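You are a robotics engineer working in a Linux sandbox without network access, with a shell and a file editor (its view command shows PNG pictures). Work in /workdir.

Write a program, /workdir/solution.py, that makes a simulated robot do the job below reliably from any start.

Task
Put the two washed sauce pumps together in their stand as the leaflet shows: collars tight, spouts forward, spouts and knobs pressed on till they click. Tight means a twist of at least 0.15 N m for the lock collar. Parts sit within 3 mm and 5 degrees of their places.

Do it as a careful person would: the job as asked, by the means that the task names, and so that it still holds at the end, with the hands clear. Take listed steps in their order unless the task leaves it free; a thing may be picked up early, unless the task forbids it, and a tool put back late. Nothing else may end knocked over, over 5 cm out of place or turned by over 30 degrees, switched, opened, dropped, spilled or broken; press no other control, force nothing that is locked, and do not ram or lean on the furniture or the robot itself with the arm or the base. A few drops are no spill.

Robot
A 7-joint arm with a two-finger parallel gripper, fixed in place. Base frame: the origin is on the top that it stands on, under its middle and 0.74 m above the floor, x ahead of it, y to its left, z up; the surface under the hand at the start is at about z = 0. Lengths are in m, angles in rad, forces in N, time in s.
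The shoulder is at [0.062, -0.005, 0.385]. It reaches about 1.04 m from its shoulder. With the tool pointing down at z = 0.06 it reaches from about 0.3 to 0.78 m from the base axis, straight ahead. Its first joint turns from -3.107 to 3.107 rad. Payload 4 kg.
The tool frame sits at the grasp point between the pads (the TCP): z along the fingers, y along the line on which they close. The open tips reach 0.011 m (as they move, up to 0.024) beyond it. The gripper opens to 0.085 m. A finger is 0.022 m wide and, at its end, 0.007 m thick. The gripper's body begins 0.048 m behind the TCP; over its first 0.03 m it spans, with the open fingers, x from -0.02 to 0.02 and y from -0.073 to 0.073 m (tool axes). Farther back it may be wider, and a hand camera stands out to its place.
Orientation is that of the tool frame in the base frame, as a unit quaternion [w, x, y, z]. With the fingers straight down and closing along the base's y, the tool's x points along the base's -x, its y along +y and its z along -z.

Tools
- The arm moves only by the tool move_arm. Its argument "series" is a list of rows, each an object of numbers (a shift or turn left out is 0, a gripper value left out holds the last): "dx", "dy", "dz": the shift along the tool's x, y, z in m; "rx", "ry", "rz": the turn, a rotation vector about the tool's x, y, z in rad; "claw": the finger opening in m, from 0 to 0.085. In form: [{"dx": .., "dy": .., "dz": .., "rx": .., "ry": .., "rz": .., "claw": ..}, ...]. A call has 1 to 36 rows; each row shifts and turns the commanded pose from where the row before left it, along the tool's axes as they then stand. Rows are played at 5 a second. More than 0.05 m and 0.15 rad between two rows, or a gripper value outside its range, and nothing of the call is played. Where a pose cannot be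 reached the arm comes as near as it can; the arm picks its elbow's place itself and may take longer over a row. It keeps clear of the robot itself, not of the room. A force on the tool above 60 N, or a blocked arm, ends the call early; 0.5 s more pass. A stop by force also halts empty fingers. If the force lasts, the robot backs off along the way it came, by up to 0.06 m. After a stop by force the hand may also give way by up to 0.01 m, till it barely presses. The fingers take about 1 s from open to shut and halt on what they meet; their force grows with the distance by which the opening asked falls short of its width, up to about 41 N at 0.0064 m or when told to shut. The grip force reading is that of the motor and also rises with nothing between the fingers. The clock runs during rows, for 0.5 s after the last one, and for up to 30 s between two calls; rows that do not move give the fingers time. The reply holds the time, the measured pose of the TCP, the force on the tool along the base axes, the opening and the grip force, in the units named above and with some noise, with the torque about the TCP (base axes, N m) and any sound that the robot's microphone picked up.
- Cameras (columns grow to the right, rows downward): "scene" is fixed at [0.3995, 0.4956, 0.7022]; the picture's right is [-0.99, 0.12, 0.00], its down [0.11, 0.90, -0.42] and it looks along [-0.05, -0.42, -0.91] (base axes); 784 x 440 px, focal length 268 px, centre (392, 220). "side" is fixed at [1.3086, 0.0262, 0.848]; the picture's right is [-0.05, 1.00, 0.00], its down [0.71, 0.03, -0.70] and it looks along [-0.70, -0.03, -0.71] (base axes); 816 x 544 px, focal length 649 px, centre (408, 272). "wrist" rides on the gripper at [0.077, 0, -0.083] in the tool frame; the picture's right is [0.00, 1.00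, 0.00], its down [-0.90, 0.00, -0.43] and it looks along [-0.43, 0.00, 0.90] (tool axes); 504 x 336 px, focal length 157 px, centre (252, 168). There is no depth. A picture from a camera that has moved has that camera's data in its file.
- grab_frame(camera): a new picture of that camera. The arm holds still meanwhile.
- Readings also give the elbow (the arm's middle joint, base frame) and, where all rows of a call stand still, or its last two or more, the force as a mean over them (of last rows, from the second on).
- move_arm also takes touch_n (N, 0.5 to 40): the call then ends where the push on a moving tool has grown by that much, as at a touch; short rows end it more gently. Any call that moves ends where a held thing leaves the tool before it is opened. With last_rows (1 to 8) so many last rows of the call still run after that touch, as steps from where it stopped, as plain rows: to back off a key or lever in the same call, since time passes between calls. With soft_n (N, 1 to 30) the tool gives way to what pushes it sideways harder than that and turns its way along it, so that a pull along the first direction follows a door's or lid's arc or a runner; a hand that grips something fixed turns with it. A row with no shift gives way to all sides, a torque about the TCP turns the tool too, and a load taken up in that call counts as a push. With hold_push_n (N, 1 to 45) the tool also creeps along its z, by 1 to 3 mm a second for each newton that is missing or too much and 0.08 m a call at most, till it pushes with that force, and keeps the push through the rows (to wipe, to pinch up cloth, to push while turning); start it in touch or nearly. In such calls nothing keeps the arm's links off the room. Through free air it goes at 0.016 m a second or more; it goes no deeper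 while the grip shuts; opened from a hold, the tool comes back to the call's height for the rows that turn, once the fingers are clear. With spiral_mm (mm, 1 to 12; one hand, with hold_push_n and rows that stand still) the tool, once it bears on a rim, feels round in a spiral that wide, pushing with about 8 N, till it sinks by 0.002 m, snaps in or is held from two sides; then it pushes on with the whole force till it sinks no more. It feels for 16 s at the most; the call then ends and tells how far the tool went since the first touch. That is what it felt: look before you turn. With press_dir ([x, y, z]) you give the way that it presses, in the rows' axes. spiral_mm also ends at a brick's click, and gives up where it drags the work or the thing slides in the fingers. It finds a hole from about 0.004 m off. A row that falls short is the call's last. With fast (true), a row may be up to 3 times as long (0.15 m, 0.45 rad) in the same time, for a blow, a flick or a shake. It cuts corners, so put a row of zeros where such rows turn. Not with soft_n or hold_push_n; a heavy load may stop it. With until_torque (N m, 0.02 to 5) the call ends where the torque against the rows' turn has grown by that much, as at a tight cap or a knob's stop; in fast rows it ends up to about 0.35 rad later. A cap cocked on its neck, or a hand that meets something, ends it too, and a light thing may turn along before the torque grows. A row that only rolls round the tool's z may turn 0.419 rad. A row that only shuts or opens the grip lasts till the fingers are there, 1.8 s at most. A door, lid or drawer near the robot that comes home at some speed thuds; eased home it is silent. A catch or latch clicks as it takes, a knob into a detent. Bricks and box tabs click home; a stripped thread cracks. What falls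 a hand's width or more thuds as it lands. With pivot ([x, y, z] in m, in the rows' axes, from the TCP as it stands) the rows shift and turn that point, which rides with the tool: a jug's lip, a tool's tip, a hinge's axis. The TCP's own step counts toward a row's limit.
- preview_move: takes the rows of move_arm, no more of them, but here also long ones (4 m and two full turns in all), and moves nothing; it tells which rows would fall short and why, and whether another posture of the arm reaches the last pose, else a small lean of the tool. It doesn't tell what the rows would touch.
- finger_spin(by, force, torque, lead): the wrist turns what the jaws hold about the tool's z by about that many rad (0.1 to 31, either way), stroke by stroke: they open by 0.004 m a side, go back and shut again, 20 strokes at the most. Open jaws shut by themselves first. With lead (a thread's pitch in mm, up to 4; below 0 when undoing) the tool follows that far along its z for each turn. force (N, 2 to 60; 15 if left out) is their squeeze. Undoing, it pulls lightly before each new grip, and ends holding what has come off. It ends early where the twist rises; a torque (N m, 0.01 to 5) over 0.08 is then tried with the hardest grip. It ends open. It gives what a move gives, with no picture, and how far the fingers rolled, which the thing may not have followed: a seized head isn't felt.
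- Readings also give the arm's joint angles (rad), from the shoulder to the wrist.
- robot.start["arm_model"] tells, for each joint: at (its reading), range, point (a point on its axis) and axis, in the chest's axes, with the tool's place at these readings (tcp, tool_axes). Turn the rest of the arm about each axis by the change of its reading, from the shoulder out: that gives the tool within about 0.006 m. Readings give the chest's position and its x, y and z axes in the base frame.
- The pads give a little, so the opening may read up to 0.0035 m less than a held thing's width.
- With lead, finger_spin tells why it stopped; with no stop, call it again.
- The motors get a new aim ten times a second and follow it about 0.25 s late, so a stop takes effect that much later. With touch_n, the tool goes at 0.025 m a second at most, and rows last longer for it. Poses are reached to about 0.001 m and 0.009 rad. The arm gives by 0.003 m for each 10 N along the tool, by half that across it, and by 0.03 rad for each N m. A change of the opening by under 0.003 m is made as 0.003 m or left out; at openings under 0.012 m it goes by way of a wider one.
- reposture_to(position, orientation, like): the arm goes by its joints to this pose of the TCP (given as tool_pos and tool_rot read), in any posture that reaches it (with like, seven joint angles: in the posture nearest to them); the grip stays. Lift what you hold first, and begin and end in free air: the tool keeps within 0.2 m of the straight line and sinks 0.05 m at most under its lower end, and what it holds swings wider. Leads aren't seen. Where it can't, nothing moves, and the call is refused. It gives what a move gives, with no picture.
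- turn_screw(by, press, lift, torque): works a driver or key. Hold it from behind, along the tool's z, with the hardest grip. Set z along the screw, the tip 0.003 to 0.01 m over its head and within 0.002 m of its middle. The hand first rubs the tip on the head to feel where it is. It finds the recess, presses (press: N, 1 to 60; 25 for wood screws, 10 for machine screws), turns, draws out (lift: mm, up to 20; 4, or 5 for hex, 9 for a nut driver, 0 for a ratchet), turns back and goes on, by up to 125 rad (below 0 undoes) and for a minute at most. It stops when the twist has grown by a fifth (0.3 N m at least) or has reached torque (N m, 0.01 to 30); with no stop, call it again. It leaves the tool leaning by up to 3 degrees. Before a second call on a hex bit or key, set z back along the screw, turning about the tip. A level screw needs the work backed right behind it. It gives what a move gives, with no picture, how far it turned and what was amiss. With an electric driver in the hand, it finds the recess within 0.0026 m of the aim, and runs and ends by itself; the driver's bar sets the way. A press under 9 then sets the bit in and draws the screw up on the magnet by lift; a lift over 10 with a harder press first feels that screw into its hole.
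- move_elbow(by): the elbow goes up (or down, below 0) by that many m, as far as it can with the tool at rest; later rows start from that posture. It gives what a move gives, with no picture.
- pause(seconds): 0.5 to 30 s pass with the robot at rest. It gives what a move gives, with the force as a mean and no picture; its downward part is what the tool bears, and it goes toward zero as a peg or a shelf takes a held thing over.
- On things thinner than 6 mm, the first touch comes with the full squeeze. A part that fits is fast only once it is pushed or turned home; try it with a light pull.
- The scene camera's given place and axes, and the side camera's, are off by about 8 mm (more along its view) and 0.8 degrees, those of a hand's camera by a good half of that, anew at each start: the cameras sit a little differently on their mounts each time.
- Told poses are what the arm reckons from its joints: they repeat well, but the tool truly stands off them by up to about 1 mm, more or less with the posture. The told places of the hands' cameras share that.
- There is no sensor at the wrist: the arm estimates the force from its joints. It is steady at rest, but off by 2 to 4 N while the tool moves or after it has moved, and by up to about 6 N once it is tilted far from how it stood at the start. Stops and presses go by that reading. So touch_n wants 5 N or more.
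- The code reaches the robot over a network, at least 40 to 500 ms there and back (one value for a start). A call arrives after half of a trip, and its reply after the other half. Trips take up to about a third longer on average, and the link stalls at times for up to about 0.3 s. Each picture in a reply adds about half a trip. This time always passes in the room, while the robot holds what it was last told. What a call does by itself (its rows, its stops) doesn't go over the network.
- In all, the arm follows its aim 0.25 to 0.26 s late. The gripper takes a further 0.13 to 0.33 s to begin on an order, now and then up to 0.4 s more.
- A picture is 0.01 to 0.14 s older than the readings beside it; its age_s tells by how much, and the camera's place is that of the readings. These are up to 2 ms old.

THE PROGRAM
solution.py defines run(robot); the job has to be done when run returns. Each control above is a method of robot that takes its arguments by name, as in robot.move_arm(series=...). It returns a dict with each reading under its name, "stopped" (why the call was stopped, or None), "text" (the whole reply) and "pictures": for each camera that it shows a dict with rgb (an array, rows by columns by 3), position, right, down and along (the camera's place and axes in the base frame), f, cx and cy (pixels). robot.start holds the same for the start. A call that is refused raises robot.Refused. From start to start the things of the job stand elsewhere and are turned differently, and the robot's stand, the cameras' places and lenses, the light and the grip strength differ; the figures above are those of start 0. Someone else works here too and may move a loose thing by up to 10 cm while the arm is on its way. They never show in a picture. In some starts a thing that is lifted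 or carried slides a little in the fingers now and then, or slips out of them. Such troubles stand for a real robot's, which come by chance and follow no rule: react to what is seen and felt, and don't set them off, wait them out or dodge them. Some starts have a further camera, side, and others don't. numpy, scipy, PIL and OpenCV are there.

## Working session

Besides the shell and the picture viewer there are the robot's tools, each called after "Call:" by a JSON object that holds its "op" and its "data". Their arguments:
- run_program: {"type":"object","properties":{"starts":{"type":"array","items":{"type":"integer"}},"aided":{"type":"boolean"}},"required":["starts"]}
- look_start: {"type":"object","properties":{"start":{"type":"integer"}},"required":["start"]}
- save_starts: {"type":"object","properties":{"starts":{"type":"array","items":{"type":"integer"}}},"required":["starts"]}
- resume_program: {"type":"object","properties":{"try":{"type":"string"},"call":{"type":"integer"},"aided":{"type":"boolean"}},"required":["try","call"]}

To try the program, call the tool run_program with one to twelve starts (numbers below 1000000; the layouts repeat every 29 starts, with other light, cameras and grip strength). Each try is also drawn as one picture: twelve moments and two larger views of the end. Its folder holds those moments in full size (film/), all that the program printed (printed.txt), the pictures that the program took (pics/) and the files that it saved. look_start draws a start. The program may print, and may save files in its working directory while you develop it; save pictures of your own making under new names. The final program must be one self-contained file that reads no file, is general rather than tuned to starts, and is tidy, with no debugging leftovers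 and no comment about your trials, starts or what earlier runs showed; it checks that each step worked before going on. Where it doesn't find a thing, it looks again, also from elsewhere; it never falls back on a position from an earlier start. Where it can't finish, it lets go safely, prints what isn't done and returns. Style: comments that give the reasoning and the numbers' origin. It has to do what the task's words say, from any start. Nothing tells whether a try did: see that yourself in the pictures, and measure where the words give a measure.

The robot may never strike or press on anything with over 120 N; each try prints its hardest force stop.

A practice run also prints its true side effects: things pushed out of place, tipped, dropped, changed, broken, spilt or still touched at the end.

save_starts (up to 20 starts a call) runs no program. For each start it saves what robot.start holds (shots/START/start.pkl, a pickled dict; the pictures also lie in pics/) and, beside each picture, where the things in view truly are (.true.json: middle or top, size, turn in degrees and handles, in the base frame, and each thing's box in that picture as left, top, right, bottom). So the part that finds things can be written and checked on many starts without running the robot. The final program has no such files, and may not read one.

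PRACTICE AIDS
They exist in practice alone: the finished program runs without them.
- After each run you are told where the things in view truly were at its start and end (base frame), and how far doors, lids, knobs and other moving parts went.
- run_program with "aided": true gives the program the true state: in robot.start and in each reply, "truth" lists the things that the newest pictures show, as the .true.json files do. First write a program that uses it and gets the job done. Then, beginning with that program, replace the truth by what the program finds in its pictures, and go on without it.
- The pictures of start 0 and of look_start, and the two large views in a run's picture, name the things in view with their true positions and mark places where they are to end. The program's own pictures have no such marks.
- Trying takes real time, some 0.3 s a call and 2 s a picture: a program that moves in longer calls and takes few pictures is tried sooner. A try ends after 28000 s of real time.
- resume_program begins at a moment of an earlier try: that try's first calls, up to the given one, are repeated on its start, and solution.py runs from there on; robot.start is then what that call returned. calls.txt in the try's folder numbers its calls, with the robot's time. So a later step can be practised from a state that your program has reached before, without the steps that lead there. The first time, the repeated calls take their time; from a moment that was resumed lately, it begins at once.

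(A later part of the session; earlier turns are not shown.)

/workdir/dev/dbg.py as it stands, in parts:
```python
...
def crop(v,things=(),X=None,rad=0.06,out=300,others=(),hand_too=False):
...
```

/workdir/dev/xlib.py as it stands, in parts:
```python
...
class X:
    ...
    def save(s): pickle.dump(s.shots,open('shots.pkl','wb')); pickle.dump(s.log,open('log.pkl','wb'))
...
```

Call:
{"op": "run_program", "data": {"starts": [1018,1019,1020,1021,1022,1023,1024,1025,1026,1027]}}

```text
start 1018: the program ran to its end; ended at 1549 s after 930 calls; force stops 0; side effects: none; picture: runs/043_start1018/film.png
truly, at the start (base frame, m): sauce jar middle [0.839, -0.134, 0.062], turned -115.0 degrees; pump cover middle [0.731, -0.429, 0.029], turned 124.0 degrees; valve ball middle [0.635, 0.099, 0.009], turned 37.0 degrees; pump plunger middle [0.363, 0.047, 0.077], turned -45.0 degrees; portion ring middle [0.416, -0.011, 0.008], turned 86.0 degrees; outlet valve middle [0.639, 0.044, 0.011], turned 159.0 degrees; sauce jar middle [0.71, -0.017, 0.06], turned 138.0 degrees; pump cover middle [0.682, -0.221, 0.063], turned -70.0 degrees; valve ball middle [0.412, -0.073, 0.009], turned 21.0 degrees; pump plunger middle [0.321, 0.089, 0.077], turned -45.0 degrees; portion ring middle [0.583, 0.164, 0.008], turned 52.0 degrees; outlet valve middle [0.257, 0.161, 0.019], turned -45.0 degrees; lock collar middle [0.419, 0.217, 0.017], turned -45.0 degrees; ketchup knob middle [0.368, 0.269, 0.021], turned -45.0 degrees; sauce spout middle [0.284, 0.133, 0.04], turned 135.0 degrees; lock collar middle [0.364, 0.17, 0.017], turned -45.0 degrees
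truly, at the end (base frame, m): sauce jar middle [0.515, 0.031, 0.062], turned -45.0 degrees; pump cover middle [0.515, 0.032, 0.081], turned 136.0 degrees; valve ball middle [0.503, 0.019, 0.041], turned 30.0 degrees; pump plunger middle [0.571, -0.05, 0.123], turned -69.0 degrees; portion ring middle [0.571, -0.05, 0.149], turned -99.0 degrees; outlet valve middle [0.607, -0.014, 0.131], turned 109.0 degrees; sauce jar middle [0.583, -0.037, 0.062], turned 135.0 degrees; pump cover middle [0.584, -0.037, 0.081], turned 135.0 degrees; valve ball middle [0.572, -0.05, 0.041], turned -48.0 degrees; pump plunger middle [0.502, 0.018, 0.123], turned 129.0 degrees; portion ring middle [0.502, 0.018, 0.149], turned 23.0 degrees; outlet valve middle [0.538, 0.055, 0.131], turned 139.0 degrees; lock collar middle [0.502, 0.019, 0.132], turned -139.0 degrees; ketchup knob middle [0.571, -0.05, 0.195], turned -110.0 degrees; sauce spout middle [0.624, 0.003, 0.152], turned 135.0 degrees; lock collar middle [0.571, -0.05, 0.132], turned -160.0 degrees
Trying again, as the valve is no longer where it was.
Both pumps are assembled.

start 1019: the program ran to its end; ended at 1482 s after 938 calls; force stops 0; side effects: none; picture: runs/043_start1019/film.png
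truly, at the start (base frame, m): sauce jar middle [0.726, -0.152, 0.062], turned 34.0 degrees; pump cover middle [0.738, -0.382, 0.055], turned -35.0 degrees; valve ball middle [0.617, 0.053, 0.009], turned -52.0 degrees; pump plunger middle [0.327, 0.012, 0.077], turned -45.0 degrees; portion ring middle [0.544, 0.132, 0.008], turned 109.0 degrees; outlet valve middle [0.358, 0.338, 0.007], turned 45.0 degrees; sauce jar middle [0.67, -0.012, 0.059], turned 26.0 degrees; pump cover middle [0.576, -0.212, 0.063], turned 130.0 degrees; valve ball middle [0.463, 0.156, 0.017], turned -51.0 degrees; pump plunger middle [0.286, 0.054, 0.077], turned -45.0 degrees; portion ring middle [0.216, 0.132, 0.016], turned 111.0 degrees; outlet valve middle [0.563, 0.069, 0.011], turned 93.0 degrees; lock collar middle [0.384, 0.182, 0.017], turned -45.0 degrees; ketchup knob middle [0.295, 0.18, 0.021], turned -41.0 degrees; sauce spout middle [0.249, 0.098, 0.04], turned 135.0 degrees; lock collar middle [0.329, 0.135, 0.017], turned -45.0 degrees
truly, at the end (base frame, m): sauce jar middle [0.478, -0.005, 0.062], turned 135.0 degrees; pump cover middle [0.478, -0.004, 0.081], turned 135.0 degrees; valve ball middle [0.534, -0.087, 0.041], turned -94.0 degrees; pump plunger middle [0.533, -0.086, 0.123], turned -53.0 degrees; portion ring middle [0.533, -0.086, 0.149], turned 49.0 degrees; outlet valve middle [0.501, 0.019, 0.131], turned -94.0 degrees; sauce jar middle [0.546, -0.073, 0.062], turned 135.0 degrees; pump cover middle [0.545, -0.074, 0.081], turned 135.0 degrees; valve ball middle [0.464, -0.018, 0.041], turned 176.0 degrees; pump plunger middle [0.465, -0.017, 0.123], turned 16.0 degrees; portion ring middle [0.465, -0.017, 0.149], turned 27.0 degrees; outlet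 valve middle [0.569, -0.05, 0.131], turned -176.0 degrees; lock collar middle [0.465, -0.017, 0.132], turned 74.0 degrees; ketchup knob middle [0.533, -0.086, 0.195], turned -106.0 degrees; sauce spout middle [0.586, -0.034, 0.152], turned 135.0 degrees; lock collar middle [0.533, -0.086, 0.132], turned 119.0 degrees
Both pumps are assembled.

start 1020: the program ran to its end; ended at 1756 s after 1055 calls; force stops 0; side effects: none; picture: runs/043_start1020/film.png
truly, at the start (base frame, m): sauce jar middle [0.859, -0.194, 0.062], turned 135.0 degrees; pump cover middle [0.803, -0.085, 0.063], turned -61.0 degrees; valve ball middle [0.339, 0.022, 0.017], turned -41.0 degrees; pump plunger middle [0.398, 0.012, 0.077], turned -45.0 degrees; portion ring middle [0.592, 0.232, 0.008], turned 151.0 degrees; outlet valve middle [0.163, 0.08, 0.011], turned 121.0 degrees; sauce jar middle [0.725, 0.021, 0.054], turned 18.0 degrees; pump cover middle [0.917, -0.323, 0.055], turned -40.0 degrees; valve ball middle [0.537, 0.089, 0.009], turned -7.0 degrees; pump plunger middle [0.356, 0.054, 0.077], turned -45.0 degrees; portion ring middle [0.478, 0.331, 0.008], turned 178.0 degrees; outlet valve middle [0.621, 0.059, 0.011], turned -70.0 degrees; lock collar middle [0.455, 0.182, 0.017], turned -45.0 degrees; ketchup knob middle [0.403, 0.234, 0.021], turned -45.0 degrees; sauce spout middle [0.649, 0.112, 0.013], turned -140.0 degrees; lock collar middle [0.374, 0.166, 0.017], turned 41.0 degrees
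truly, at the end (base frame, m): sauce jar middle [0.549, -0.005, 0.062], turned 135.0 degrees; pump cover middle [0.616, -0.072, 0.081], turned 135.0 degrees; valve ball middle [0.535, -0.016, 0.041], turned 153.0 degrees; pump plunger middle [0.603, -0.085, 0.123], turned -53.0 degrees; portion ring middle [0.604, -0.086, 0.149], turned -32.0 degrees; outlet valve middle [0.571, 0.019, 0.131], turned -57.0 degrees; sauce jar middle [0.617, -0.072, 0.062], turned 135.0 degrees; pump cover middle [0.548, -0.004, 0.081], turned 135.0 degrees; valve ball middle [0.603, -0.086, 0.041], turned -4.0 degrees; pump plunger middle [0.535, -0.017, 0.123], turned 67.0 degrees; portion ring middle [0.535, -0.017, 0.149], turned 26.0 degrees; lock collar middle [0.603, -0.085, 0.132], turned -160.0 degrees; ketchup knob middle [0.603, -0.085, 0.195], turned -160.0 degrees; sauce spout middle [0.657, -0.032, 0.152], turned 135.0 degrees; lock collar middle [0.535, -0.017, 0.132], turned -114.0 degrees; mustard knob middle [0.535, -0.017, 0.195], turned -77.0 degrees
Both pumps are assembled.

start 1021: the program ran to its end; ended at 1505 s after 975 calls; force stops 0; side effects: none; picture: runs/043_start1021/film.png
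truly, at the start (base frame, m): sauce jar middle [0.856, -0.202, 0.06], turned 3.0 degrees; pump cover middle [0.769, -0.355, 0.055], turned 158.0 degrees; valve ball middle [0.563, 0.139, 0.009], turned -54.0 degrees; pump plunger middle [0.379, 0.036, 0.077], turned -41.0 degrees; portion ring middle [0.248, 0.19, 0.013], turned -150.0 degrees; outlet valve middle [0.675, 0.093, 0.011], turned -10.0 degrees; sauce jar middle [0.779, -0.069, 0.062], turned -17.0 degrees; pump cover middle [0.616, -0.185, 0.063], turned 139.0 degrees; valve ball middle [0.712, 0.113, 0.009], turned -7.0 degrees; pump plunger middle [0.335, 0.074, 0.077], turned -41.0 degrees; portion ring middle [0.432, -0.04, 0.008], turned 123.0 degrees; outlet valve middle [0.448, 0.046, 0.007], turned 51.0 degrees; lock collar middle [0.423, 0.209, 0.017], turned -41.0 degrees; ketchup knob middle [0.367, 0.257, 0.021], turned -41.0 degrees; sauce spout middle [0.295, 0.115, 0.04], turned 139.0 degrees; lock collar middle [0.371, 0.159, 0.017], turned -41.0 degrees
truly, at the end (base frame, m): sauce jar middle [0.515, 0.031, 0.062], turned -45.0 degrees; pump cover middle [0.514, 0.03, 0.081], turned 135.0 degrees; valve ball middle [0.572, -0.049, 0.041], turned -114.0 degrees; pump plunger middle [0.57, -0.05, 0.123], turned -113.0 degrees; portion ring middle [0.501, 0.018, 0.149], turned 62.0 degrees; outlet valve middle [0.607, -0.013, 0.131], turned -53.0 degrees; sauce jar middle [0.583, -0.037, 0.062], turned -45.0 degrees; pump cover middle [0.584, -0.037, 0.081], turned 135.0 degrees; valve ball middle [0.5, 0.017, 0.041], turned -40.0 degrees; pump plunger middle [0.501, 0.018, 0.123], turned 133.0 degrees; portion ring middle [0.571, -0.05, 0.149], turned 138.0 degrees; lock collar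 middle [0.501, 0.018, 0.132], turned -75.0 degrees; ketchup knob middle [0.57, -0.05, 0.195], turned 164.0 degrees; sauce spout middle [0.624, 0.004, 0.152], turned 135.0 degrees; lock collar middle [0.571, -0.049, 0.132], turned 132.0 degrees; mustard knob middle [0.501, 0.018, 0.195], turned 168.0 degrees
Both pumps are assembled.

start 1022: the program ran to its end; ended at 1308 s after 923 calls; force stops 0; side effects: none; picture: runs/043_start1022/film.png
truly, at the start (base frame, m): sauce jar middle [0.851, -0.244, 0.059], turned -26.0 degrees; pump cover middle [0.617, -0.419, 0.055], turned -165.0 degrees; valve ball middle [0.492, 0.309, 0.009], turned -160.0 degrees; pump plunger middle [0.363, 0.048, 0.077], turned -45.0 degrees; portion ring middle [0.508, 0.253, 0.016], turned -159.0 degrees; outlet valve middle [0.464, -0.1, 0.011], turned -169.0 degrees; sauce jar middle [0.652, 0.104, 0.054], turned -152.0 degrees; pump cover middle [0.637, -0.164, 0.063], turned 130.0 degrees; valve ball middle [0.156, 0.223, 0.009], turned 90.0 degrees; pump plunger middle [0.321, 0.089, 0.077], turned -45.0 degrees; portion ring middle [0.196, 0.255, 0.008], turned 52.0 degrees; outlet valve middle [0.419, -0.052, 0.011], turned -167.0 degrees; lock collar middle [0.419, 0.217, 0.017], turned -45.0 degrees; ketchup knob middle [0.368, 0.269, 0.021], turned -45.0 degrees; sauce spout middle [0.293, 0.361, 0.013], turned 75.0 degrees; lock collar middle [0.364, 0.171, 0.017], turned -45.0 degrees
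truly, at the end (base frame, m): sauce jar middle [0.515, 0.031, 0.062], turned -45.0 degrees; pump cover middle [0.515, 0.032, 0.081], turned 136.0 degrees; valve ball middle [0.569, -0.048, 0.041], turned 15.0 degrees; pump plunger middle [0.57, -0.049, 0.123], turned -84.0 degrees; portion ring middle [0.569, -0.049, 0.149], turned 109.0 degrees; outlet valve middle [0.606, -0.013, 0.131], turned 106.0 degrees; sauce jar middle [0.583, -0.037, 0.062], turned 135.0 degrees; pump cover middle [0.582, -0.036, 0.081], turned 135.0 degrees; valve ball middle [0.503, 0.019, 0.041], turned -66.0 degrees; pump plunger middle [0.503, 0.019, 0.123], turned 144.0 degrees; portion ring middle [0.503, 0.018, 0.149], turned 1.0 degrees; outlet valve middle [0.539, 0.055, 0.131], turned 146.0 degrees; lock collar middle [0.503, 0.019, 0.132], turned -135.0 degrees; ketchup knob middle [0.57, -0.049, 0.195], turned -108.0 degrees; sauce spout middle [0.555, 0.072, 0.152], turned 136.0 degrees; lock collar middle [0.569, -0.049, 0.132], turned -163.0 degrees
Trying again, as the fingers missed the part.
Both pumps are assembled.

start 1023: the program ran to its end; ended at 1429 s after 993 calls; force stops 0; side effects: none; picture: runs/043_start1023/film.png
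truly, at the start (base frame, m): sauce jar middle [0.402, -0.386, 0.062], turned -33.0 degrees; pump cover middle [0.083, -0.208, 0.025], turned 8.0 degrees; valve ball middle [0.634, -0.113, 0.009], turned 54.0 degrees; pump plunger middle [0.542, 0.132, 0.077], turned -135.0 degrees; portion ring middle [0.567, -0.169, 0.008], turned -148.0 degrees; outlet valve middle [0.645, 0.297, 0.019], turned -153.0 degrees; sauce jar middle [0.493, -0.237, 0.059], turned 137.0 degrees; pump cover middle [0.393, -0.187, 0.063], turned 55.0 degrees; valve ball middle [0.909, 0.113, 0.009], turned 173.0 degrees; pump plunger middle [0.584, 0.174, 0.077], turned -135.0 degrees; portion ring middle [0.453, 0.094, 0.008], turned 31.0 degrees; outlet valve middle [0.871, 0.13, 0.011], turned 162.0 degrees; lock collar middle [0.663, 0.04, 0.017], turned -64.0 degrees; ketchup knob middle [0.764, 0.127, 0.021], turned -135.0 degrees; sauce spout middle [0.723, 0.277, 0.013], turned 124.0 degrees; lock collar middle [0.665, 0.131, 0.017], turned -135.0 degrees
truly, at the end (base frame, m): sauce jar middle [0.526, -0.019, 0.062], turned 45.0 degrees; pump cover middle [0.526, -0.019, 0.081], turned 44.0 degrees; valve ball middle [0.447, -0.075, 0.041], turned 173.0 degrees; pump plunger middle [0.446, -0.074, 0.123], turned -137.0 degrees; portion ring middle [0.446, -0.074, 0.149], turned 69.0 degrees; outlet valve middle [0.483, -0.11, 0.131], turned 105.0 degrees; sauce jar middle [0.459, -0.087, 0.062], turned -135.0 degrees; pump cover middle [0.459, -0.087, 0.081], turned 45.0 degrees; valve ball middle [0.513, -0.006, 0.041], turned 49.0 degrees; pump plunger middle [0.513, -0.006, 0.123], turned 100.0 degrees; portion ring middle [0.513, -0.006, 0.149], turned -134.0 degrees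; outlet valve middle [0.55, -0.042, 0.131], turned 78.0 degrees; lock collar middle [0.446, -0.074, 0.132], turned -24.0 degrees; ketchup knob middle [0.446, -0.074, 0.195], turned -141.0 degrees; sauce spout middle [0.499, -0.127, 0.152], turned 45.0 degrees; lock collar middle [0.513, -0.006, 0.132], turned -161.0 degrees
Both pumps are assembled.

start 1024: the program ran to its end; ended at 1532 s after 950 calls; force stops 0; side effects: none; picture: runs/043_start1024/film.png
truly, at the start (base frame, m): sauce jar middle [0.792, 0.078, 0.058], turned 48.0 degrees; pump cover middle [0.757, -0.288, 0.063], turned 41.0 degrees; valve ball middle [0.507, -0.061, 0.009], turned 154.0 degrees; pump plunger middle [0.433, 0.048, 0.077], turned -45.0 degrees; portion ring middle [0.631, 0.223, 0.012], turned -83.0 degrees; outlet valve middle [0.374, 0.349, 0.011], turned -44.0 degrees; sauce jar middle [0.944, -0.265, 0.054], turned 113.0 degrees; pump cover middle [0.704, -0.149, 0.063], turned 133.0 degrees; valve ball middle [0.528, 0.359, 0.009], turned 130.0 degrees; pump plunger middle [0.392, 0.089, 0.077], turned -45.0 degrees; portion ring middle [0.582, 0.271, 0.013], turned -55.0 degrees; outlet valve middle [0.545, 0.083, 0.011], turned -55.0 degrees; lock collar middle [0.49, 0.217, 0.017], turned -45.0 degrees; ketchup knob middle [0.438, 0.269, 0.021], turned -45.0 degrees; sauce spout middle [0.227, 0.21, 0.013], turned 1.0 degrees; lock collar middle [0.435, 0.171, 0.017], turned -45.0 degrees
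truly, at the end (base frame, m): sauce jar middle [0.652, -0.038, 0.062], turned 135.0 degrees; pump cover middle [0.585, 0.031, 0.081], turned 135.0 degrees; valve ball middle [0.64, -0.05, 0.041], turned -133.0 degrees; pump plunger middle [0.639, -0.05, 0.123], turned -70.0 degrees; portion ring middle [0.64, -0.05, 0.149], turned -76.0 degrees; outlet valve middle [0.609, 0.054, 0.131], turned 177.0 degrees; sauce jar middle [0.585, 0.03, 0.062], turned 135.0 degrees; pump cover middle [0.652, -0.037, 0.081], turned 135.0 degrees; valve ball middle [0.571, 0.019, 0.041], turned 41.0 degrees; pump plunger middle [0.571, 0.018, 0.123], turned -73.0 degrees; portion ring middle [0.572, 0.018, 0.149], turned -14.0 degrees; outlet valve middle [0.676, -0.014, 0.131], turned 31.0 degrees; lock collar middle [0.572, 0.018, 0.132], turned -156.0 degrees; ketchup knob middle [0.639, -0.05, 0.195], turned 109.0 degrees; sauce spout middle [0.626, 0.071, 0.152], turned 134.0 degrees; lock collar middle [0.639, -0.05, 0.132], turned -105.0 degrees
Both pumps are assembled.

start 1025: the program ran to its end; ended at 1320 s after 927 calls; force stops 0; side effects: none; picture: runs/043_start1025/film.png
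truly, at the start (base frame, m): sauce jar middle [0.615, 0.139, 0.054], turned -62.0 degrees; pump cover middle [0.887, -0.127, 0.063], turned -76.0 degrees; valve ball middle [0.24, 0.285, 0.009], turned 148.0 degrees; pump plunger middle [0.363, 0.048, 0.077], turned -45.0 degrees; portion ring middle [0.306, 0.41, 0.008], turned 104.0 degrees; outlet valve middle [0.504, 0.298, 0.011], turned -107.0 degrees; sauce jar middle [0.815, -0.247, 0.061], turned 42.0 degrees; pump cover middle [0.714, -0.36, 0.055], turned -68.0 degrees; valve ball middle [0.56, 0.254, 0.009], turned -33.0 degrees; pump plunger middle [0.321, 0.089, 0.077], turned -45.0 degrees; portion ring middle [0.332, -0.015, 0.012], turned -37.0 degrees; outlet valve middle [0.593, 0.223, 0.011], turned 73.0 degrees; lock collar middle [0.419, 0.217, 0.017], turned -45.0 degrees; ketchup knob middle [0.368, 0.269, 0.021], turned -45.0 degrees; sauce spout middle [0.284, 0.133, 0.04], turned 135.0 degrees; lock collar middle [0.364, 0.171, 0.017], turned -45.0 degrees
truly, at the end (base frame, m): sauce jar middle [0.581, -0.038, 0.062], turned -45.0 degrees; pump cover middle [0.581, -0.038, 0.081], turned 135.0 degrees; valve ball middle [0.5, 0.017, 0.041], turned -34.0 degrees; pump plunger middle [0.567, -0.051, 0.123], turned -79.0 degrees; portion ring middle [0.502, 0.017, 0.149], turned -109.0 degrees; outlet valve middle [0.538, 0.053, 0.131], turned 174.0 degrees; sauce jar middle [0.514, 0.031, 0.062], turned 135.0 degrees; pump cover middle [0.514, 0.03, 0.081], turned 135.0 degrees; valve ball middle [0.568, -0.05, 0.041], turned 122.0 degrees; pump plunger middle [0.502, 0.018, 0.123], turned 108.0 degrees; portion ring middle [0.568, -0.051, 0.149], turned -74.0 degrees; outlet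 valve middle [0.604, -0.015, 0.131], turned -5.0 degrees; lock collar middle [0.501, 0.017, 0.132], turned 142.0 degrees; ketchup knob middle [0.567, -0.051, 0.195], turned -109.0 degrees; sauce spout middle [0.621, 0.002, 0.152], turned 134.0 degrees; lock collar middle [0.568, -0.051, 0.132], turned 49.0 degrees
Both pumps are assembled.

start 1026: the program ran to its end; ended at 1398 s after 954 calls; force stops 0; side effects: none; picture: runs/043_start1026/film.png
truly, at the start (base frame, m): sauce jar middle [0.715, -0.4, 0.054], turned -51.0 degrees; pump cover middle [0.718, -0.265, 0.063], turned 135.0 degrees; valve ball middle [0.142, 0.136, 0.009], turned -59.0 degrees; pump plunger middle [0.363, 0.047, 0.077], turned -45.0 degrees; portion ring middle [0.391, -0.036, 0.008], turned 81.0 degrees; outlet valve middle [0.66, 0.104, 0.011], turned 53.0 degrees; sauce jar middle [0.705, -0.078, 0.062], turned -102.0 degrees; pump cover middle [0.904, -0.153, 0.063], turned -52.0 degrees; valve ball middle [0.318, 0.324, 0.009], turned -67.0 degrees; pump plunger middle [0.321, 0.089, 0.077], turned -45.0 degrees; portion ring middle [0.609, 0.192, 0.008], turned -117.0 degrees; outlet valve middle [0.306, 0.405, 0.011], turned -24.0 degrees; lock collar middle [0.419, 0.217, 0.017], turned -45.0 degrees; ketchup knob middle [0.368, 0.269, 0.021], turned -45.0 degrees; sauce spout middle [0.256, 0.214, 0.018], turned 159.0 degrees; lock collar middle [0.364, 0.17, 0.017], turned -45.0 degrees
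truly, at the end (base frame, m): sauce jar middle [0.514, 0.031, 0.062], turned -45.0 degrees; pump cover middle [0.582, -0.038, 0.081], turned 135.0 degrees; valve ball middle [0.501, 0.019, 0.041], turned -170.0 degrees; pump plunger middle [0.569, -0.051, 0.123], turned 113.0 degrees; portion ring middle [0.569, -0.051, 0.149], turned 87.0 degrees; outlet valve middle [0.605, -0.015, 0.131], turned -52.0 degrees; sauce jar middle [0.582, -0.038, 0.062], turned -45.0 degrees; pump cover middle [0.514, 0.031, 0.081], turned 136.0 degrees; valve ball middle [0.569, -0.051, 0.041], turned 48.0 degrees; pump plunger middle [0.501, 0.018, 0.123], turned 137.0 degrees; portion ring middle [0.501, 0.019, 0.149], turned 161.0 degrees; outlet valve middle [0.537, 0.055, 0.131], turned 89.0 degrees; lock collar middle [0.501, 0.019, 0.132], turned -136.0 degrees; ketchup knob middle [0.569, -0.051, 0.195], turned -111.0 degrees; sauce spout middle [0.622, 0.003, 0.152], turned 136.0 degrees; lock collar middle [0.569, -0.051, 0.132], turned -159.0 degrees
Trying again, as the valve was moved.
Both pumps are assembled.

start 1027: the program ran to its end; ended at 1923 s after 1226 calls; force stops 0; side effects: none; picture: runs/043_start1027/film.png
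truly, at the start (base frame, m): sauce jar middle [0.848, -0.271, 0.062], turned 91.0 degrees; pump cover middle [0.596, -0.427, 0.025], turned -148.0 degrees; valve ball middle [0.756, 0.032, 0.009], turned -99.0 degrees; pump plunger middle [0.398, 0.012, 0.077], turned -45.0 degrees; portion ring middle [0.647, 0.085, 0.008], turned 100.0 degrees; outlet valve middle [0.519, 0.069, 0.007], turned 47.0 degrees; sauce jar middle [0.778, -0.12, 0.062], turned -3.0 degrees; pump cover middle [0.675, -0.227, 0.063], turned 128.0 degrees; valve ball middle [0.469, 0.333, 0.009], turned -67.0 degrees; pump plunger middle [0.356, 0.054, 0.077], turned -45.0 degrees; portion ring middle [0.335, 0.317, 0.008], turned -25.0 degrees; outlet valve middle [0.623, 0.154, 0.011], turned -49.0 degrees; lock collar middle [0.455, 0.182, 0.017], turned -45.0 degrees; ketchup knob middle [0.403, 0.234, 0.021], turned -45.0 degrees; sauce spout middle [0.259, 0.023, 0.013], turned -176.0 degrees; lock collar middle [0.399, 0.135, 0.017], turned -45.0 degrees
truly, at the end (base frame, m): sauce jar middle [0.551, -0.005, 0.062], turned 135.0 degrees; pump cover middle [0.551, -0.004, 0.081], turned 135.0 degrees; valve ball middle [0.605, -0.087, 0.041], turned -155.0 degrees; pump plunger middle [0.604, -0.086, 0.123], turned 108.0 degrees; portion ring middle [0.605, -0.086, 0.149], turned 11.0 degrees; outlet valve middle [0.575, 0.019, 0.131], turned 84.0 degrees; sauce jar middle [0.618, -0.073, 0.062], turned -45.0 degrees; pump cover middle [0.618, -0.073, 0.081], turned 135.0 degrees; valve ball middle [0.538, -0.016, 0.041], turned 141.0 degrees; pump plunger middle [0.538, -0.017, 0.123], turned 106.0 degrees; portion ring middle [0.538, -0.017, 0.149], turned -119.0 degrees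; outlet valve middle [0.642, -0.05, 0.131], turned -151.0 degrees; lock collar middle [0.538, -0.017, 0.132], turned 135.0 degrees; ketchup knob middle [0.604, -0.086, 0.195], turned -164.0 degrees; sauce spout middle [0.658, -0.033, 0.152], turned 135.0 degrees; lock collar middle [0.605, -0.086, 0.132], turned -165.0 degrees
Trying again, as the part slipped out of the fingers.
Trying again, as the fingers missed the part.
Trying again, as the part slipped out of the fingers.
Trying again, as the part slipped out of the fingers.
Both pumps are assembled.
```

```bash
cd /workdir && ls runs/043_start1018 runs/043_start1018/film | head -40; cat runs/043_start1027/printed.txt; python3 -c "
from PIL import Image, ImageDraw
ims=[]
for s in range(1018,1028):
    im=Image.open(f'runs/043_start{s}/film.png').convert('RGB')
    print(im.size)
    c=im.crop((660,600,1260,1000)); ImageDraw.Draw(c).text((5,5),str(s),fill=(255,255,0)); ims.append(c)
for k,(a,b) in enumerate([(0,6),(6,10)]):
    sub=ims[a:b]
    W=Image.new('RGB',(600*(3 if k==0 else 2),800))
    n=3 if k==0 else 2
    for i,c in enumerate(sub): W.paste(c,(600*(i%n),400*(i//n)))
    W.save(f'/tmp/end{k}.png')
"
```

```text
runs/043_start1018:
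calls.txt
film
film.png
pics
printed.txt
solution.py

runs/043_start1018/film:
00_0s.png
01_36s.png
02_107s.png
03_151s.png
04_211s.png
05_336s.png
06_464s.png
07_747s.png
08_946s.png
09_1104s.png
10_1361s.png
11_1549s.png
Trying again, as the part slipped out of the fingers.
Trying again, as the fingers missed the part.
Trying again, as the part slipped out of the fingers.
Trying again, as the part slipped out of the fingers.
Both pumps are assembled.
(1280, 1000)
(1280, 1000)
(1280, 1000)
(1280, 1000)
(1280, 1000)
(1280, 1000)
(1280, 1000)
(1280, 1000)
(1280, 1000)
(1280, 1000)
```

View /tmp/end0.png

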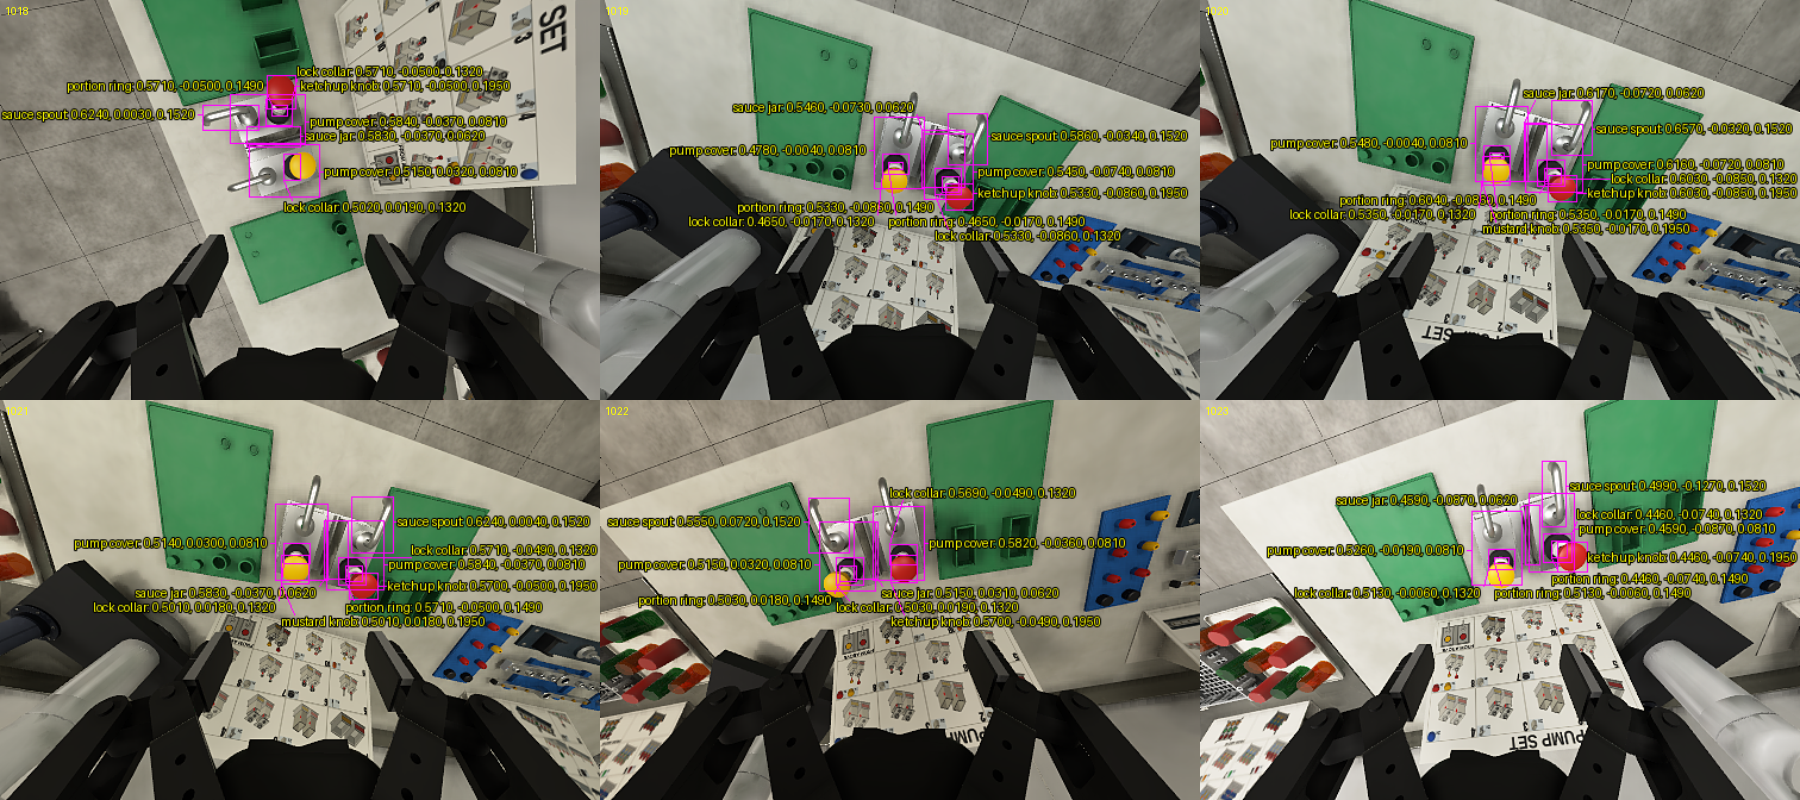

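View /tmp/end1.png

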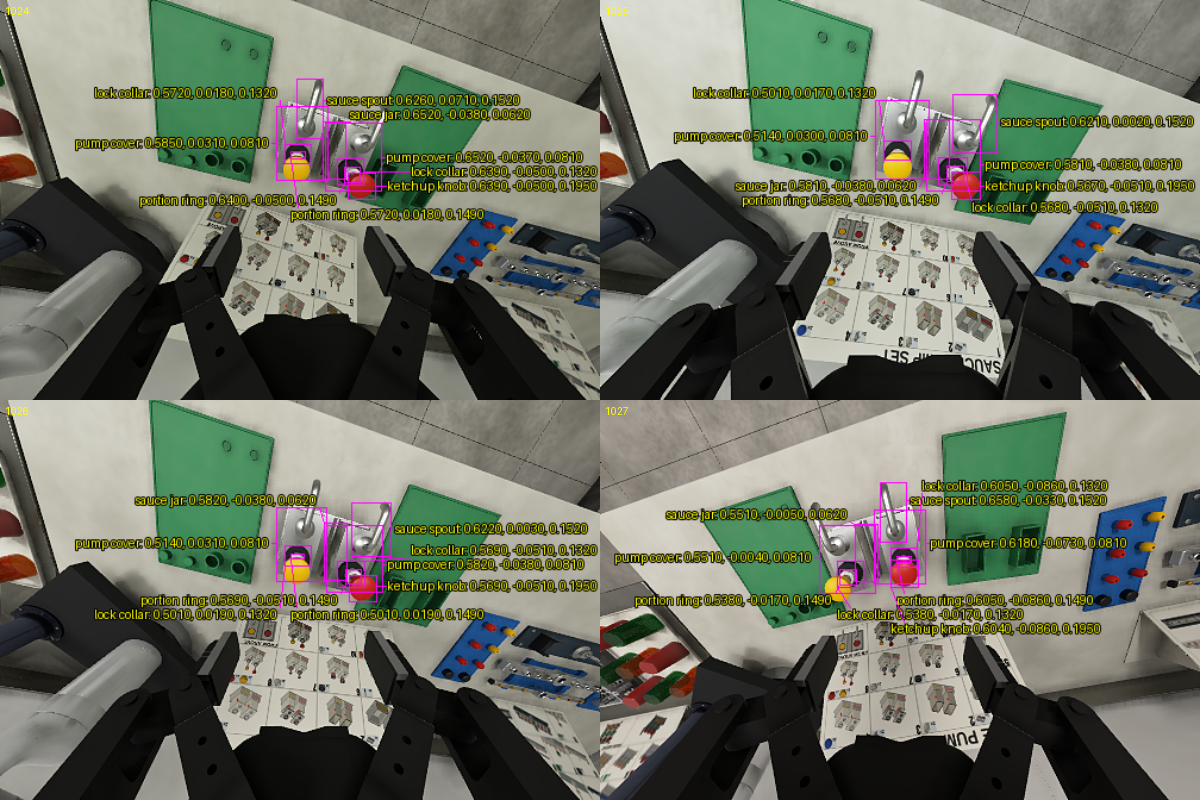

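```bash
cd /workdir && head -5 runs/043_start1018/calls.txt; echo ...; grep -i -E "spin|click|torque" runs/043_start1018/calls.txt | cut -c1-260 | head -40; cmp solution.py runs/043_start1018/solution.py && echo same; grep -n -E "TIGHT|0\.15|click" solution.py | head -40
```

```text
1 1.3 s move_arm
2 1.9 s preview_move
3 5.0 s move_arm
4 6.2 s pause
5 6.5 s grab_frame
...
423 709.4 s finger_spin
475 852.1 s finger_spin
same
7:spouts pushed till their click is heard. After trouble the hand is freed, and the step begun anew.
994:    """Rows needed between two poses: one may hold 0.05 m and 0.15 rad."""
1013:        # Whether a click was heard since a part was last taken, and whether the fingers are told shut.
1014:        self.clicked = self.shut = False
1034:        self.clicked |= any(sound in str(reply.get('heard')) for sound in ('snap', 'click'))
1106:        """Push straight down, harder each time, until something clicks; then ease off."""
1110:            if self.clicked:
1823:    # A part that wasn't found may be in the way; a jar or a plunger is up to 0.15 m high.
1824:    room.floor = 0.15 * bool(missing_parts(room))
2057:                if other.mounted and norm(other.middle - mouth) < 0.15:
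2154:        best = np.argmax(np.minimum(clear, 0.05) - 0.15 * np.abs(norm(world) - 0.48) if host is stand else clear)
2250:        views = look_twice(room, point, 0.15 + 0.9 * thing.kind.radius, thing)
2263:                if share > 0.7 and edges < 0.15:
2338:    arm.clicked = thing.cramped = False
2462:    """Push the held part into its seat. A valve is only snug, and doesn't click. The pads hold
2469:    if kind is SPOUT and not arm.clicked:
2721:        """Look whether a part sits in its place; a click has already told that of a push fit."""
2728:        clicked = room.arm.clicked and kind in (SPOUT, self.knob)
2729:        if not clicked:
2735:        self.accept(thing, inv(self.parts[COVER].T) @ thing.T if kind is SPOUT and not clicked else None)
2819:        if not arm.clicked:
2827:        if not arm.clicked:
2828:            raise Trouble('the knob did not click')
2834:            return self.room.arm.clicked and abs(yaw_of(self.offsets[SPOUT])) < 3.5 * DEG
2841:            raise Trouble('the spout is not forward and clicked on')
2847:        place = dataclasses.replace(self.place(SPOUT), entry=0 if arm.clicked else 11 * MM)
2860:        if arm.clicked:
2907:    # A part that has clicked on is fast, and would lift the pump with it.
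2908:    if room.held and not isinstance(trouble, Slipped) and not arm.clicked:
```

```bash
cd /workdir && sed -n 2700,2975p solution.py; grep -n "def tighten" -A48 solution.py | head -80; for s in $(seq 1018 1027); do echo $s $(grep -c finger_spin runs/043_start$s/calls.txt); done
```

```text
                                                        plans(room, thing, [place])), 4)
        if kind is SPOUT:
            # It may also go onto its nipple turned aside, where there is room for any grip.
            aside = [place.after(turn(EZ, angle * DEG), firm=False, beyond=0) for angle in range(-75, 76, 15)]
            ready = vacant(room, thing, peg_places(room) + aside)
        else:
            ready = open_places(room, thing, UPRIGHT)
        ready = list(leading_to(room, thing, ready, [place]))
        # Where the hand can't get at it the right way, it first has to be laid down another way.
        lying = [rest for rest in all_rests(room, thing) if tilt_of(rest.T) > DEG]
        yield from sure_plans(room, thing, [place, *ready, *leading_to(room, thing, lying, ready)])

    def mount(self, kind):
        """Put a part in its place, and see that it is there."""
        if kind is BALL:
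            # One that slipped right over the bore has most likely fallen in.
            self.check_ball(None if self.lost_within(BALL, 10 * MM) else self.bring(BALL))
        else:
            self.check(self.bring(kind))

    def check(self, thing):
        """Look whether a part sits in its place; a click has already told that of a push fit."""
        room, kind = self.room, thing.kind
        views, others = self.measure(), room.others(thing)
        thing.T, thing.views = swivelled(kind, thing.T, views, others), views
        fit(thing, views, others, spread(2, 3, 2, 3), COARSE)
        if kind is JAR:
            find_mouth(room, thing)
        clicked = room.arm.clicked and kind in (SPOUT, self.knob)
        if not clicked:
            if belief(thing, views, others) < 0.25:
                room.lose(thing)
                raise Trouble(f'the {kind.name} is not seen in its place')
            if not self.sits(thing):
                raise Trouble(f'the {kind.name} does not sit right')
        self.accept(thing, inv(self.parts[COVER].T) @ thing.T if kind is SPOUT and not clicked else None)

    def check_ball(self, ball):
        """The bore is too dark to see into. The ball is in if it isn't seen anywhere round the pump."""
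        room, point = self.room, self.place(BALL).T[:3, 3]
        room.things = room.others(ball)
        room.lost.pop(BALL, None)
        views = self.measure()
        stray = find_near(room, BALL, point, views, 0.16)
        room.things.append(stray or Thing(BALL, np.eye(4)))
        if stray:
            raise Trouble('the ball missed the bore')
        self.accept(room.things[-1], flat(NECK * MM, 0, 6 * MM))

    def come_over(self, height, opening):
        """Go to just above an upright pose on the pump's axis, with the fingers' tips at that
        height in the cover's frame; gives the pose."""
        room = self.room
        point = apply(self.parts[COVER].T, (NECK * MM, 0, height))
        tools = [pose(point, rot(spin * EZ) @ DOWN) for spin in SPINS]
        start = room.arm.chart()
        for tool in sorted(tools, key=lambda T: strain(T) + 0.3 * travel_cost(start, T))[:8]:
            way = room.way_to(backed(tool, BACK_OFF), opening)
            if way and room.arm.can_follow(way + [tool]):
                room.go(way, opening)
                return tool
        raise Trouble('the hand could not get over the pump')

    def collar_height(self, views):
        """How far the collar stands above where it is tight."""
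        collar, cover = self.parts[COLLAR], self.parts[COVER]
        fit(collar, views, self.room.others(), spread(0.5, 3, 0.5, 1), COARSE)
        return (inv(cover.T) @ collar.T)[2, 3] - FITTINGS[COLLAR][1] * MM + THREAD

    def tighten(self):
        """Screw the collar down with twice the twist that counts as tight."""
        room, arm, width = self.room, self.room.arm, COLLAR.holds[0][2]
        # The tips stay 5 mm above the collar's foot, and so clear of the nipple as they go round.
        tool = self.come_over(self.offsets[COLLAR][2, 3] + 5 * MM + tip_reach(width), width + 16 * MM)
        close_on(room, tool, width)
        for _ in range(2):
            tight = arm.spin(by=15, force=20, torque=0.35, lead=2.5)
            if arm.stop:
                break
        arm.jaws(width + 20 * MM)
        left_at = arm.T
        arm.follow([backed(arm.T, BACK_OFF + 0.01)], stride=0.02)
        high = self.collar_height(self.measure())
        self.offsets[COLLAR] = flat(NECK * MM, 0, FITTINGS[COLLAR][1] * MM - THREAD + max(high, 0) * (high > 2 * MM))
        if tight and high > 2 * MM:
            # It has jammed before its seat: back it off by a turn, to start the thread anew.
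            close_on(room, self.come_over((inv(self.parts[COVER].T) @ left_at)[2, 3], width + 16 * MM), width)
            arm.spin(by=-6, force=30, lead=-2.5)
            arm.jaws(width + 16 * MM)
            arm.follow([backed(arm.T, BACK_OFF + 0.01)], stride=0.02)
        if not tight or high > 2 * MM:
            raise Trouble('the collar is not tight on its seat')

    def centre(self):
        """Screwing and pressing drag the pump about in its bay. Slide it back to the middle."""
        room, arm, cover = self.room, self.room.arm, self.parts[COVER]
        home = Place(self.stand, self.bay @ up(-FITTINGS[JAR][1] * MM))
        for _ in range(2):
            goal = shifted(home.T, EZ * (cover.T[2, 3] - home.T[2, 3]))
            if norm((goal - cover.T)[:2, 3]) < 1.5 * MM and abs(wrap(yaw_of(goal) - yaw_of(cover.T))) < 2 * DEG:
                return
            stay = [Place(cover, np.eye(4), -HOVER, firm=True)]
            plan = reach_for(room, plans(room, cover, stay, 0, along=self.parts[JAR]))
            if plan is None:
                return
            close_on(room, plan.tool, plan.hold[2])
            motion = flat(*goal[:3, 3], yaw_of(goal)) @ inv(flat(*cover.T[:3, 3], yaw_of(cover.T)))
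            target = motion @ plan.tool
            # The jar lags by its play under the cover: go a little beyond, and come back.
            beyond = shifted(target, unit((goal - cover.T)[:3, 3]) * 0.7 * MM)
            arm.play([blend(arm.T, beyond, 0.5), beyond, beyond, target])
            arm.settle(target)
            back_off(room, plan.opening)
            cover.T = goal
            self.measure()

    def press_knob(self):
        """The knob takes more force than the pads hold by friction, so the shut tips push it."""
        arm = self.room.arm
        if not arm.clicked:
            top = self.offsets[self.knob][2, 3] + self.knob.points[:, 2].max()
            tool = self.come_over(top + tip_reach(0), 0.0)
            arm.follow([backed(tool, 8 * MM)], stride=0.02)
            arm.settle(backed(tool, 5 * MM))
            if arm.feel(backed(tool, -11 * MM), 7):
                arm.press(PUSHES)
            arm.follow([backed(tool, BACK_OFF)], stride=0.02)
        if not arm.clicked:
            raise Trouble('the knob did not click')

    def fit_spout(self):
        """The spout goes on forward and is pushed home at once, if there is a grip for that.
        Otherwise it goes on pointing aside, and is turned afterwards."""
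        def done():
            return self.room.arm.clicked and abs(yaw_of(self.offsets[SPOUT])) < 3.5 * DEG

        if SPOUT not in self.parts:
            self.mount(SPOUT)
        if not done():
            self.turn_spout()
        if not done():
            raise Trouble('the spout is not forward and clicked on')

    def turn_spout(self):
        """Take the spout by its tube and turn it forward. A loose one binds on its nipple, which
        is 7 mm high: it is lifted off that, though not off the valve, and then pushed home."""
        room, arm, spout = self.room, self.room.arm, self.parts[SPOUT]
        place = dataclasses.replace(self.place(SPOUT), entry=0 if arm.clicked else 11 * MM)
        angles, obstacles = np.linspace(yaw_of(self.offsets[SPOUT]), 0, 10), room.obstacles(spout)

        def swing(plan):
            return [up(place.entry) @ place.T @ turn(EZ, angle) @ inv(plan.part) @ plan.tool for angle in angles]

        def free(plan):
            return all(np.isfinite(strain(T)) and obstacles.hand_room(T, plan.hold[2]) > MM for T in swing(plan))

        grips = plans(room, spout, [dataclasses.replace(place, entry=-HOVER, play=0)], 0)
        plan = reach_for(room, filter(free, itertools.islice(grips, 40)))
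        if plan is None:
            raise Trouble('no grip on the spout was found')
        if arm.clicked:
            close_on(room, plan.tool, plan.hold[2])
            arm.follow(swing(plan))
            arm.settle(swing(plan)[-1])
            back_off(room, plan.release)
        else:
            del self.parts[SPOUT], self.offsets[SPOUT]
            spout.mounted = spout.level = False
            take(room, spout, plan, place.entry)
            arm.follow(swing(plan))
            if work_in(room, place, *take_aim(room, place)) < SEATED:
                push_home(room)
            let_go(room, plan.release)
        self.check(spout)

    def steps(self):
        """The leaflet's pictures 2 to 10, each as named steps."""
        def mounting(kind):
            return f'{kind.name} in place', functools.partial(self.mount, kind)

        return [[mounting(JAR)], [mounting(COVER)], [mounting(BALL)], [mounting(PLUNGER)],
                [mounting(COLLAR), ('collar tight', self.tighten), ('centred', self.centre)],
                [mounting(RING)], [mounting(self.knob), ('knob pressed on', self.press_knob)],
                [mounting(VALVE)], [('spout forward and pressed on', self.fit_spout)],
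                [('centred at the end', self.centre)]]


def clear_round_stand(room, pumps):
    """Once the pumps stand, the hand may not get at a small part right beside them. Such a part
    is laid aside while the stand is still empty."""
    stand, order = pumps[0].stand, list(FITTINGS)
    for thing in room.others():
        if thing.kind in order[2:] and distance_between(thing, stand) < 0.05:
            done = order[:order.index(thing.kind)]
            built = [Thing(kind, stand.T @ pump.bay @ flat(x * MM, 0, (z - FITTINGS[JAR][1]) * MM))
                     for pump in pumps for kind, (x, z, *_) in FITTINGS.items() if kind in done]
            later = easiest_lift(room, thing, [t for t in room.things if t.kind not in done] + built)
            # Where it would only be awkward later, that doesn't call for moving other things now.
            for _ in range(4 * (later > 3)):
                if move_aside(room, thing, all_rests(room, thing)) or np.isfinite(later):
                    break
                make_room(room, thing)


def recover(room, trouble):
    """Leave the hand empty, and out from between things."""
    arm = room.arm
    # A part that has clicked on is fast, and would lift the pump with it.
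    if room.held and not isinstance(trouble, Slipped) and not arm.clicked:
        try:
            put_aside(room)
        except Trouble as more:
            trouble = more
        if room.held and not isinstance(trouble, Slipped):
            # No way back: lower it to whatever is beneath.
            with contextlib.suppress(Trouble):
                arm.feel(shifted(arm.T, -EZ * arm.T[2, 3]), 7)
    if room.held:
        thing, room.held = room.held, None
        thing.T = arm.T @ room.in_hand
        room.lose(thing)
    if arm.shut:
        with contextlib.suppress(Trouble):
            arm.jaws(min(max(arm.width + 10 * MM, 0.02), 0.085))
    with contextlib.suppress(Trouble):
        for _ in range(4):
            if room.obstacles().hand_room(arm.T, arm.width) < 10 * MM:
                arm.follow([backed(arm.T, 0.03)], stride=0.02)
        if isinstance(trouble, Tangled):
            room.untangle()


def persevere(room, action, tries):
    """Carry out a step, and after trouble start it anew. Gives the last trouble if it never worked."""
    while True:
        try:
            action()
            return None
        except Trouble as trouble:
            recover(room, trouble)
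            # A search of the whole bench is thorough; two in vain are enough.
            tries -= 4 if isinstance(trouble, Missing) else 1
            if tries <= 0:
                return trouble
            print(f'Trying again, as {trouble}.')


def assemble(room, pumps):
    """Do each picture of the leaflet for both pumps. Gives what is left undone."""
    persevere(room, functools.partial(clear_round_stand, room, pumps), 3)
    steps = [(pump, *step) for picture in zip(*(pump.steps() for pump in pumps))
             for pump, some in zip(pumps, picture) for step in some]
    for number, (_, _, action) in enumerate(steps):
        trouble = persevere(room, action, 7)
        if trouble:
            return [f'{name} ({pump.knob.name} pump)' for pump, name, _ in steps[number:]], trouble
    return [], None


def run(robot):
    room = Room(robot)
    undone, trouble = ['all steps'], persevere(room, functools.partial(survey, room), 3)
    if trouble is None:
        stand = room.of(STAND)[0]
        undone, trouble = assemble(room, [Pump(room, stand, room.ketchup, RED_KNOB),
                                          Pump(room, stand, -room.ketchup, YELLOW_KNOB)])
    # Leave the hand open, and higher than anything on the bench.
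    with contextlib.suppress(Trouble):
        here = room.arm.chart()
        room.arm.follow(chart_line(here, at_height(here, max(here[2], 0.36))))
        room.arm.jaws(0.085)
    if undone:
        print(f'Stopped, as {trouble}. Not done: {", ".join(undone)}.')
    else:
        print('Both pumps are assembled.')
2769:    def tighten(self):
2770-        """Screw the collar down with twice the twist that counts as tight."""
2771-        room, arm, width = self.room, self.room.arm, COLLAR.holds[0][2]
2772-        # The tips stay 5 mm above the collar's foot, and so clear of the nipple as they go round.
2773-        tool = self.come_over(self.offsets[COLLAR][2, 3] + 5 * MM + tip_reach(width), width + 16 * MM)
2774-        close_on(room, tool, width)
2775-        for _ in range(2):
2776-            tight = arm.spin(by=15, force=20, torque=0.35, lead=2.5)
2777-            if arm.stop:
2778-                break
2779-        arm.jaws(width + 20 * MM)
2780-        left_at = arm.T
2781-        arm.follow([backed(arm.T, BACK_OFF + 0.01)], stride=0.02)
2782-        high = self.collar_height(self.measure())
2783-        self.offsets[COLLAR] = flat(NECK * MM, 0, FITTINGS[COLLAR][1] * MM - THREAD + max(high, 0) * (high > 2 * MM))
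2784-        if tight and high > 2 * MM:
2785-            # It has jammed before its seat: back it off by a turn, to start the thread anew.
2786-            close_on(room, self.come_over((inv(self.parts[COVER].T) @ left_at)[2, 3], width + 16 * MM), width)
2787-            arm.spin(by=-6, force=30, lead=-2.5)
2788-            arm.jaws(width + 16 * MM)
2789-            arm.follow([backed(arm.T, BACK_OFF + 0.01)], stride=0.02)
2790-        if not tight or high > 2 * MM:
2791-            raise Trouble('the collar is not tight on its seat')
2792-
2793-    def centre(self):
2794-        """Screwing and pressing drag the pump about in its bay. Slide it back to the middle."""
2795-        room, arm, cover = self.room, self.room.arm, self.parts[COVER]
2796-        home = Place(self.stand, self.bay @ up(-FITTINGS[JAR][1] * MM))
2797-        for _ in range(2):
2798-            goal = shifted(home.T, EZ * (cover.T[2, 3] - home.T[2, 3]))
2799-            if norm((goal - cover.T)[:2, 3]) < 1.5 * MM and abs(wrap(yaw_of(goal) - yaw_of(cover.T))) < 2 * DEG:
2800-                return
2801-            stay = [Place(cover, np.eye(4), -HOVER, firm=True)]
2802-            plan = reach_for(room, plans(room, cover, stay, 0, along=self.parts[JAR]))
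2803-            if plan is None:
2804-                return
2805-            close_on(room, plan.tool, plan.hold[2])
2806-            motion = flat(*goal[:3, 3], yaw_of(goal)) @ inv(flat(*cover.T[:3, 3], yaw_of(cover.T)))
2807-            target = motion @ plan.tool
2808-            # The jar lags by its play under the cover: go a little beyond, and come back.
2809-            beyond = shifted(target, unit((goal - cover.T)[:3, 3]) * 0.7 * MM)
2810-            arm.play([blend(arm.T, beyond, 0.5), beyond, beyond, target])
2811-            arm.settle(target)
2812-            back_off(room, plan.opening)
2813-            cover.T = goal
2814-            self.measure()
2815-
2816-    def press_knob(self):
2817-        """The knob takes more force than the pads hold by friction, so the shut tips push it."""
1018 2
1019 2
1020 2
1021 2
1022 2
1023 2
1024 2
1025 2
1026 2
1027 2
```

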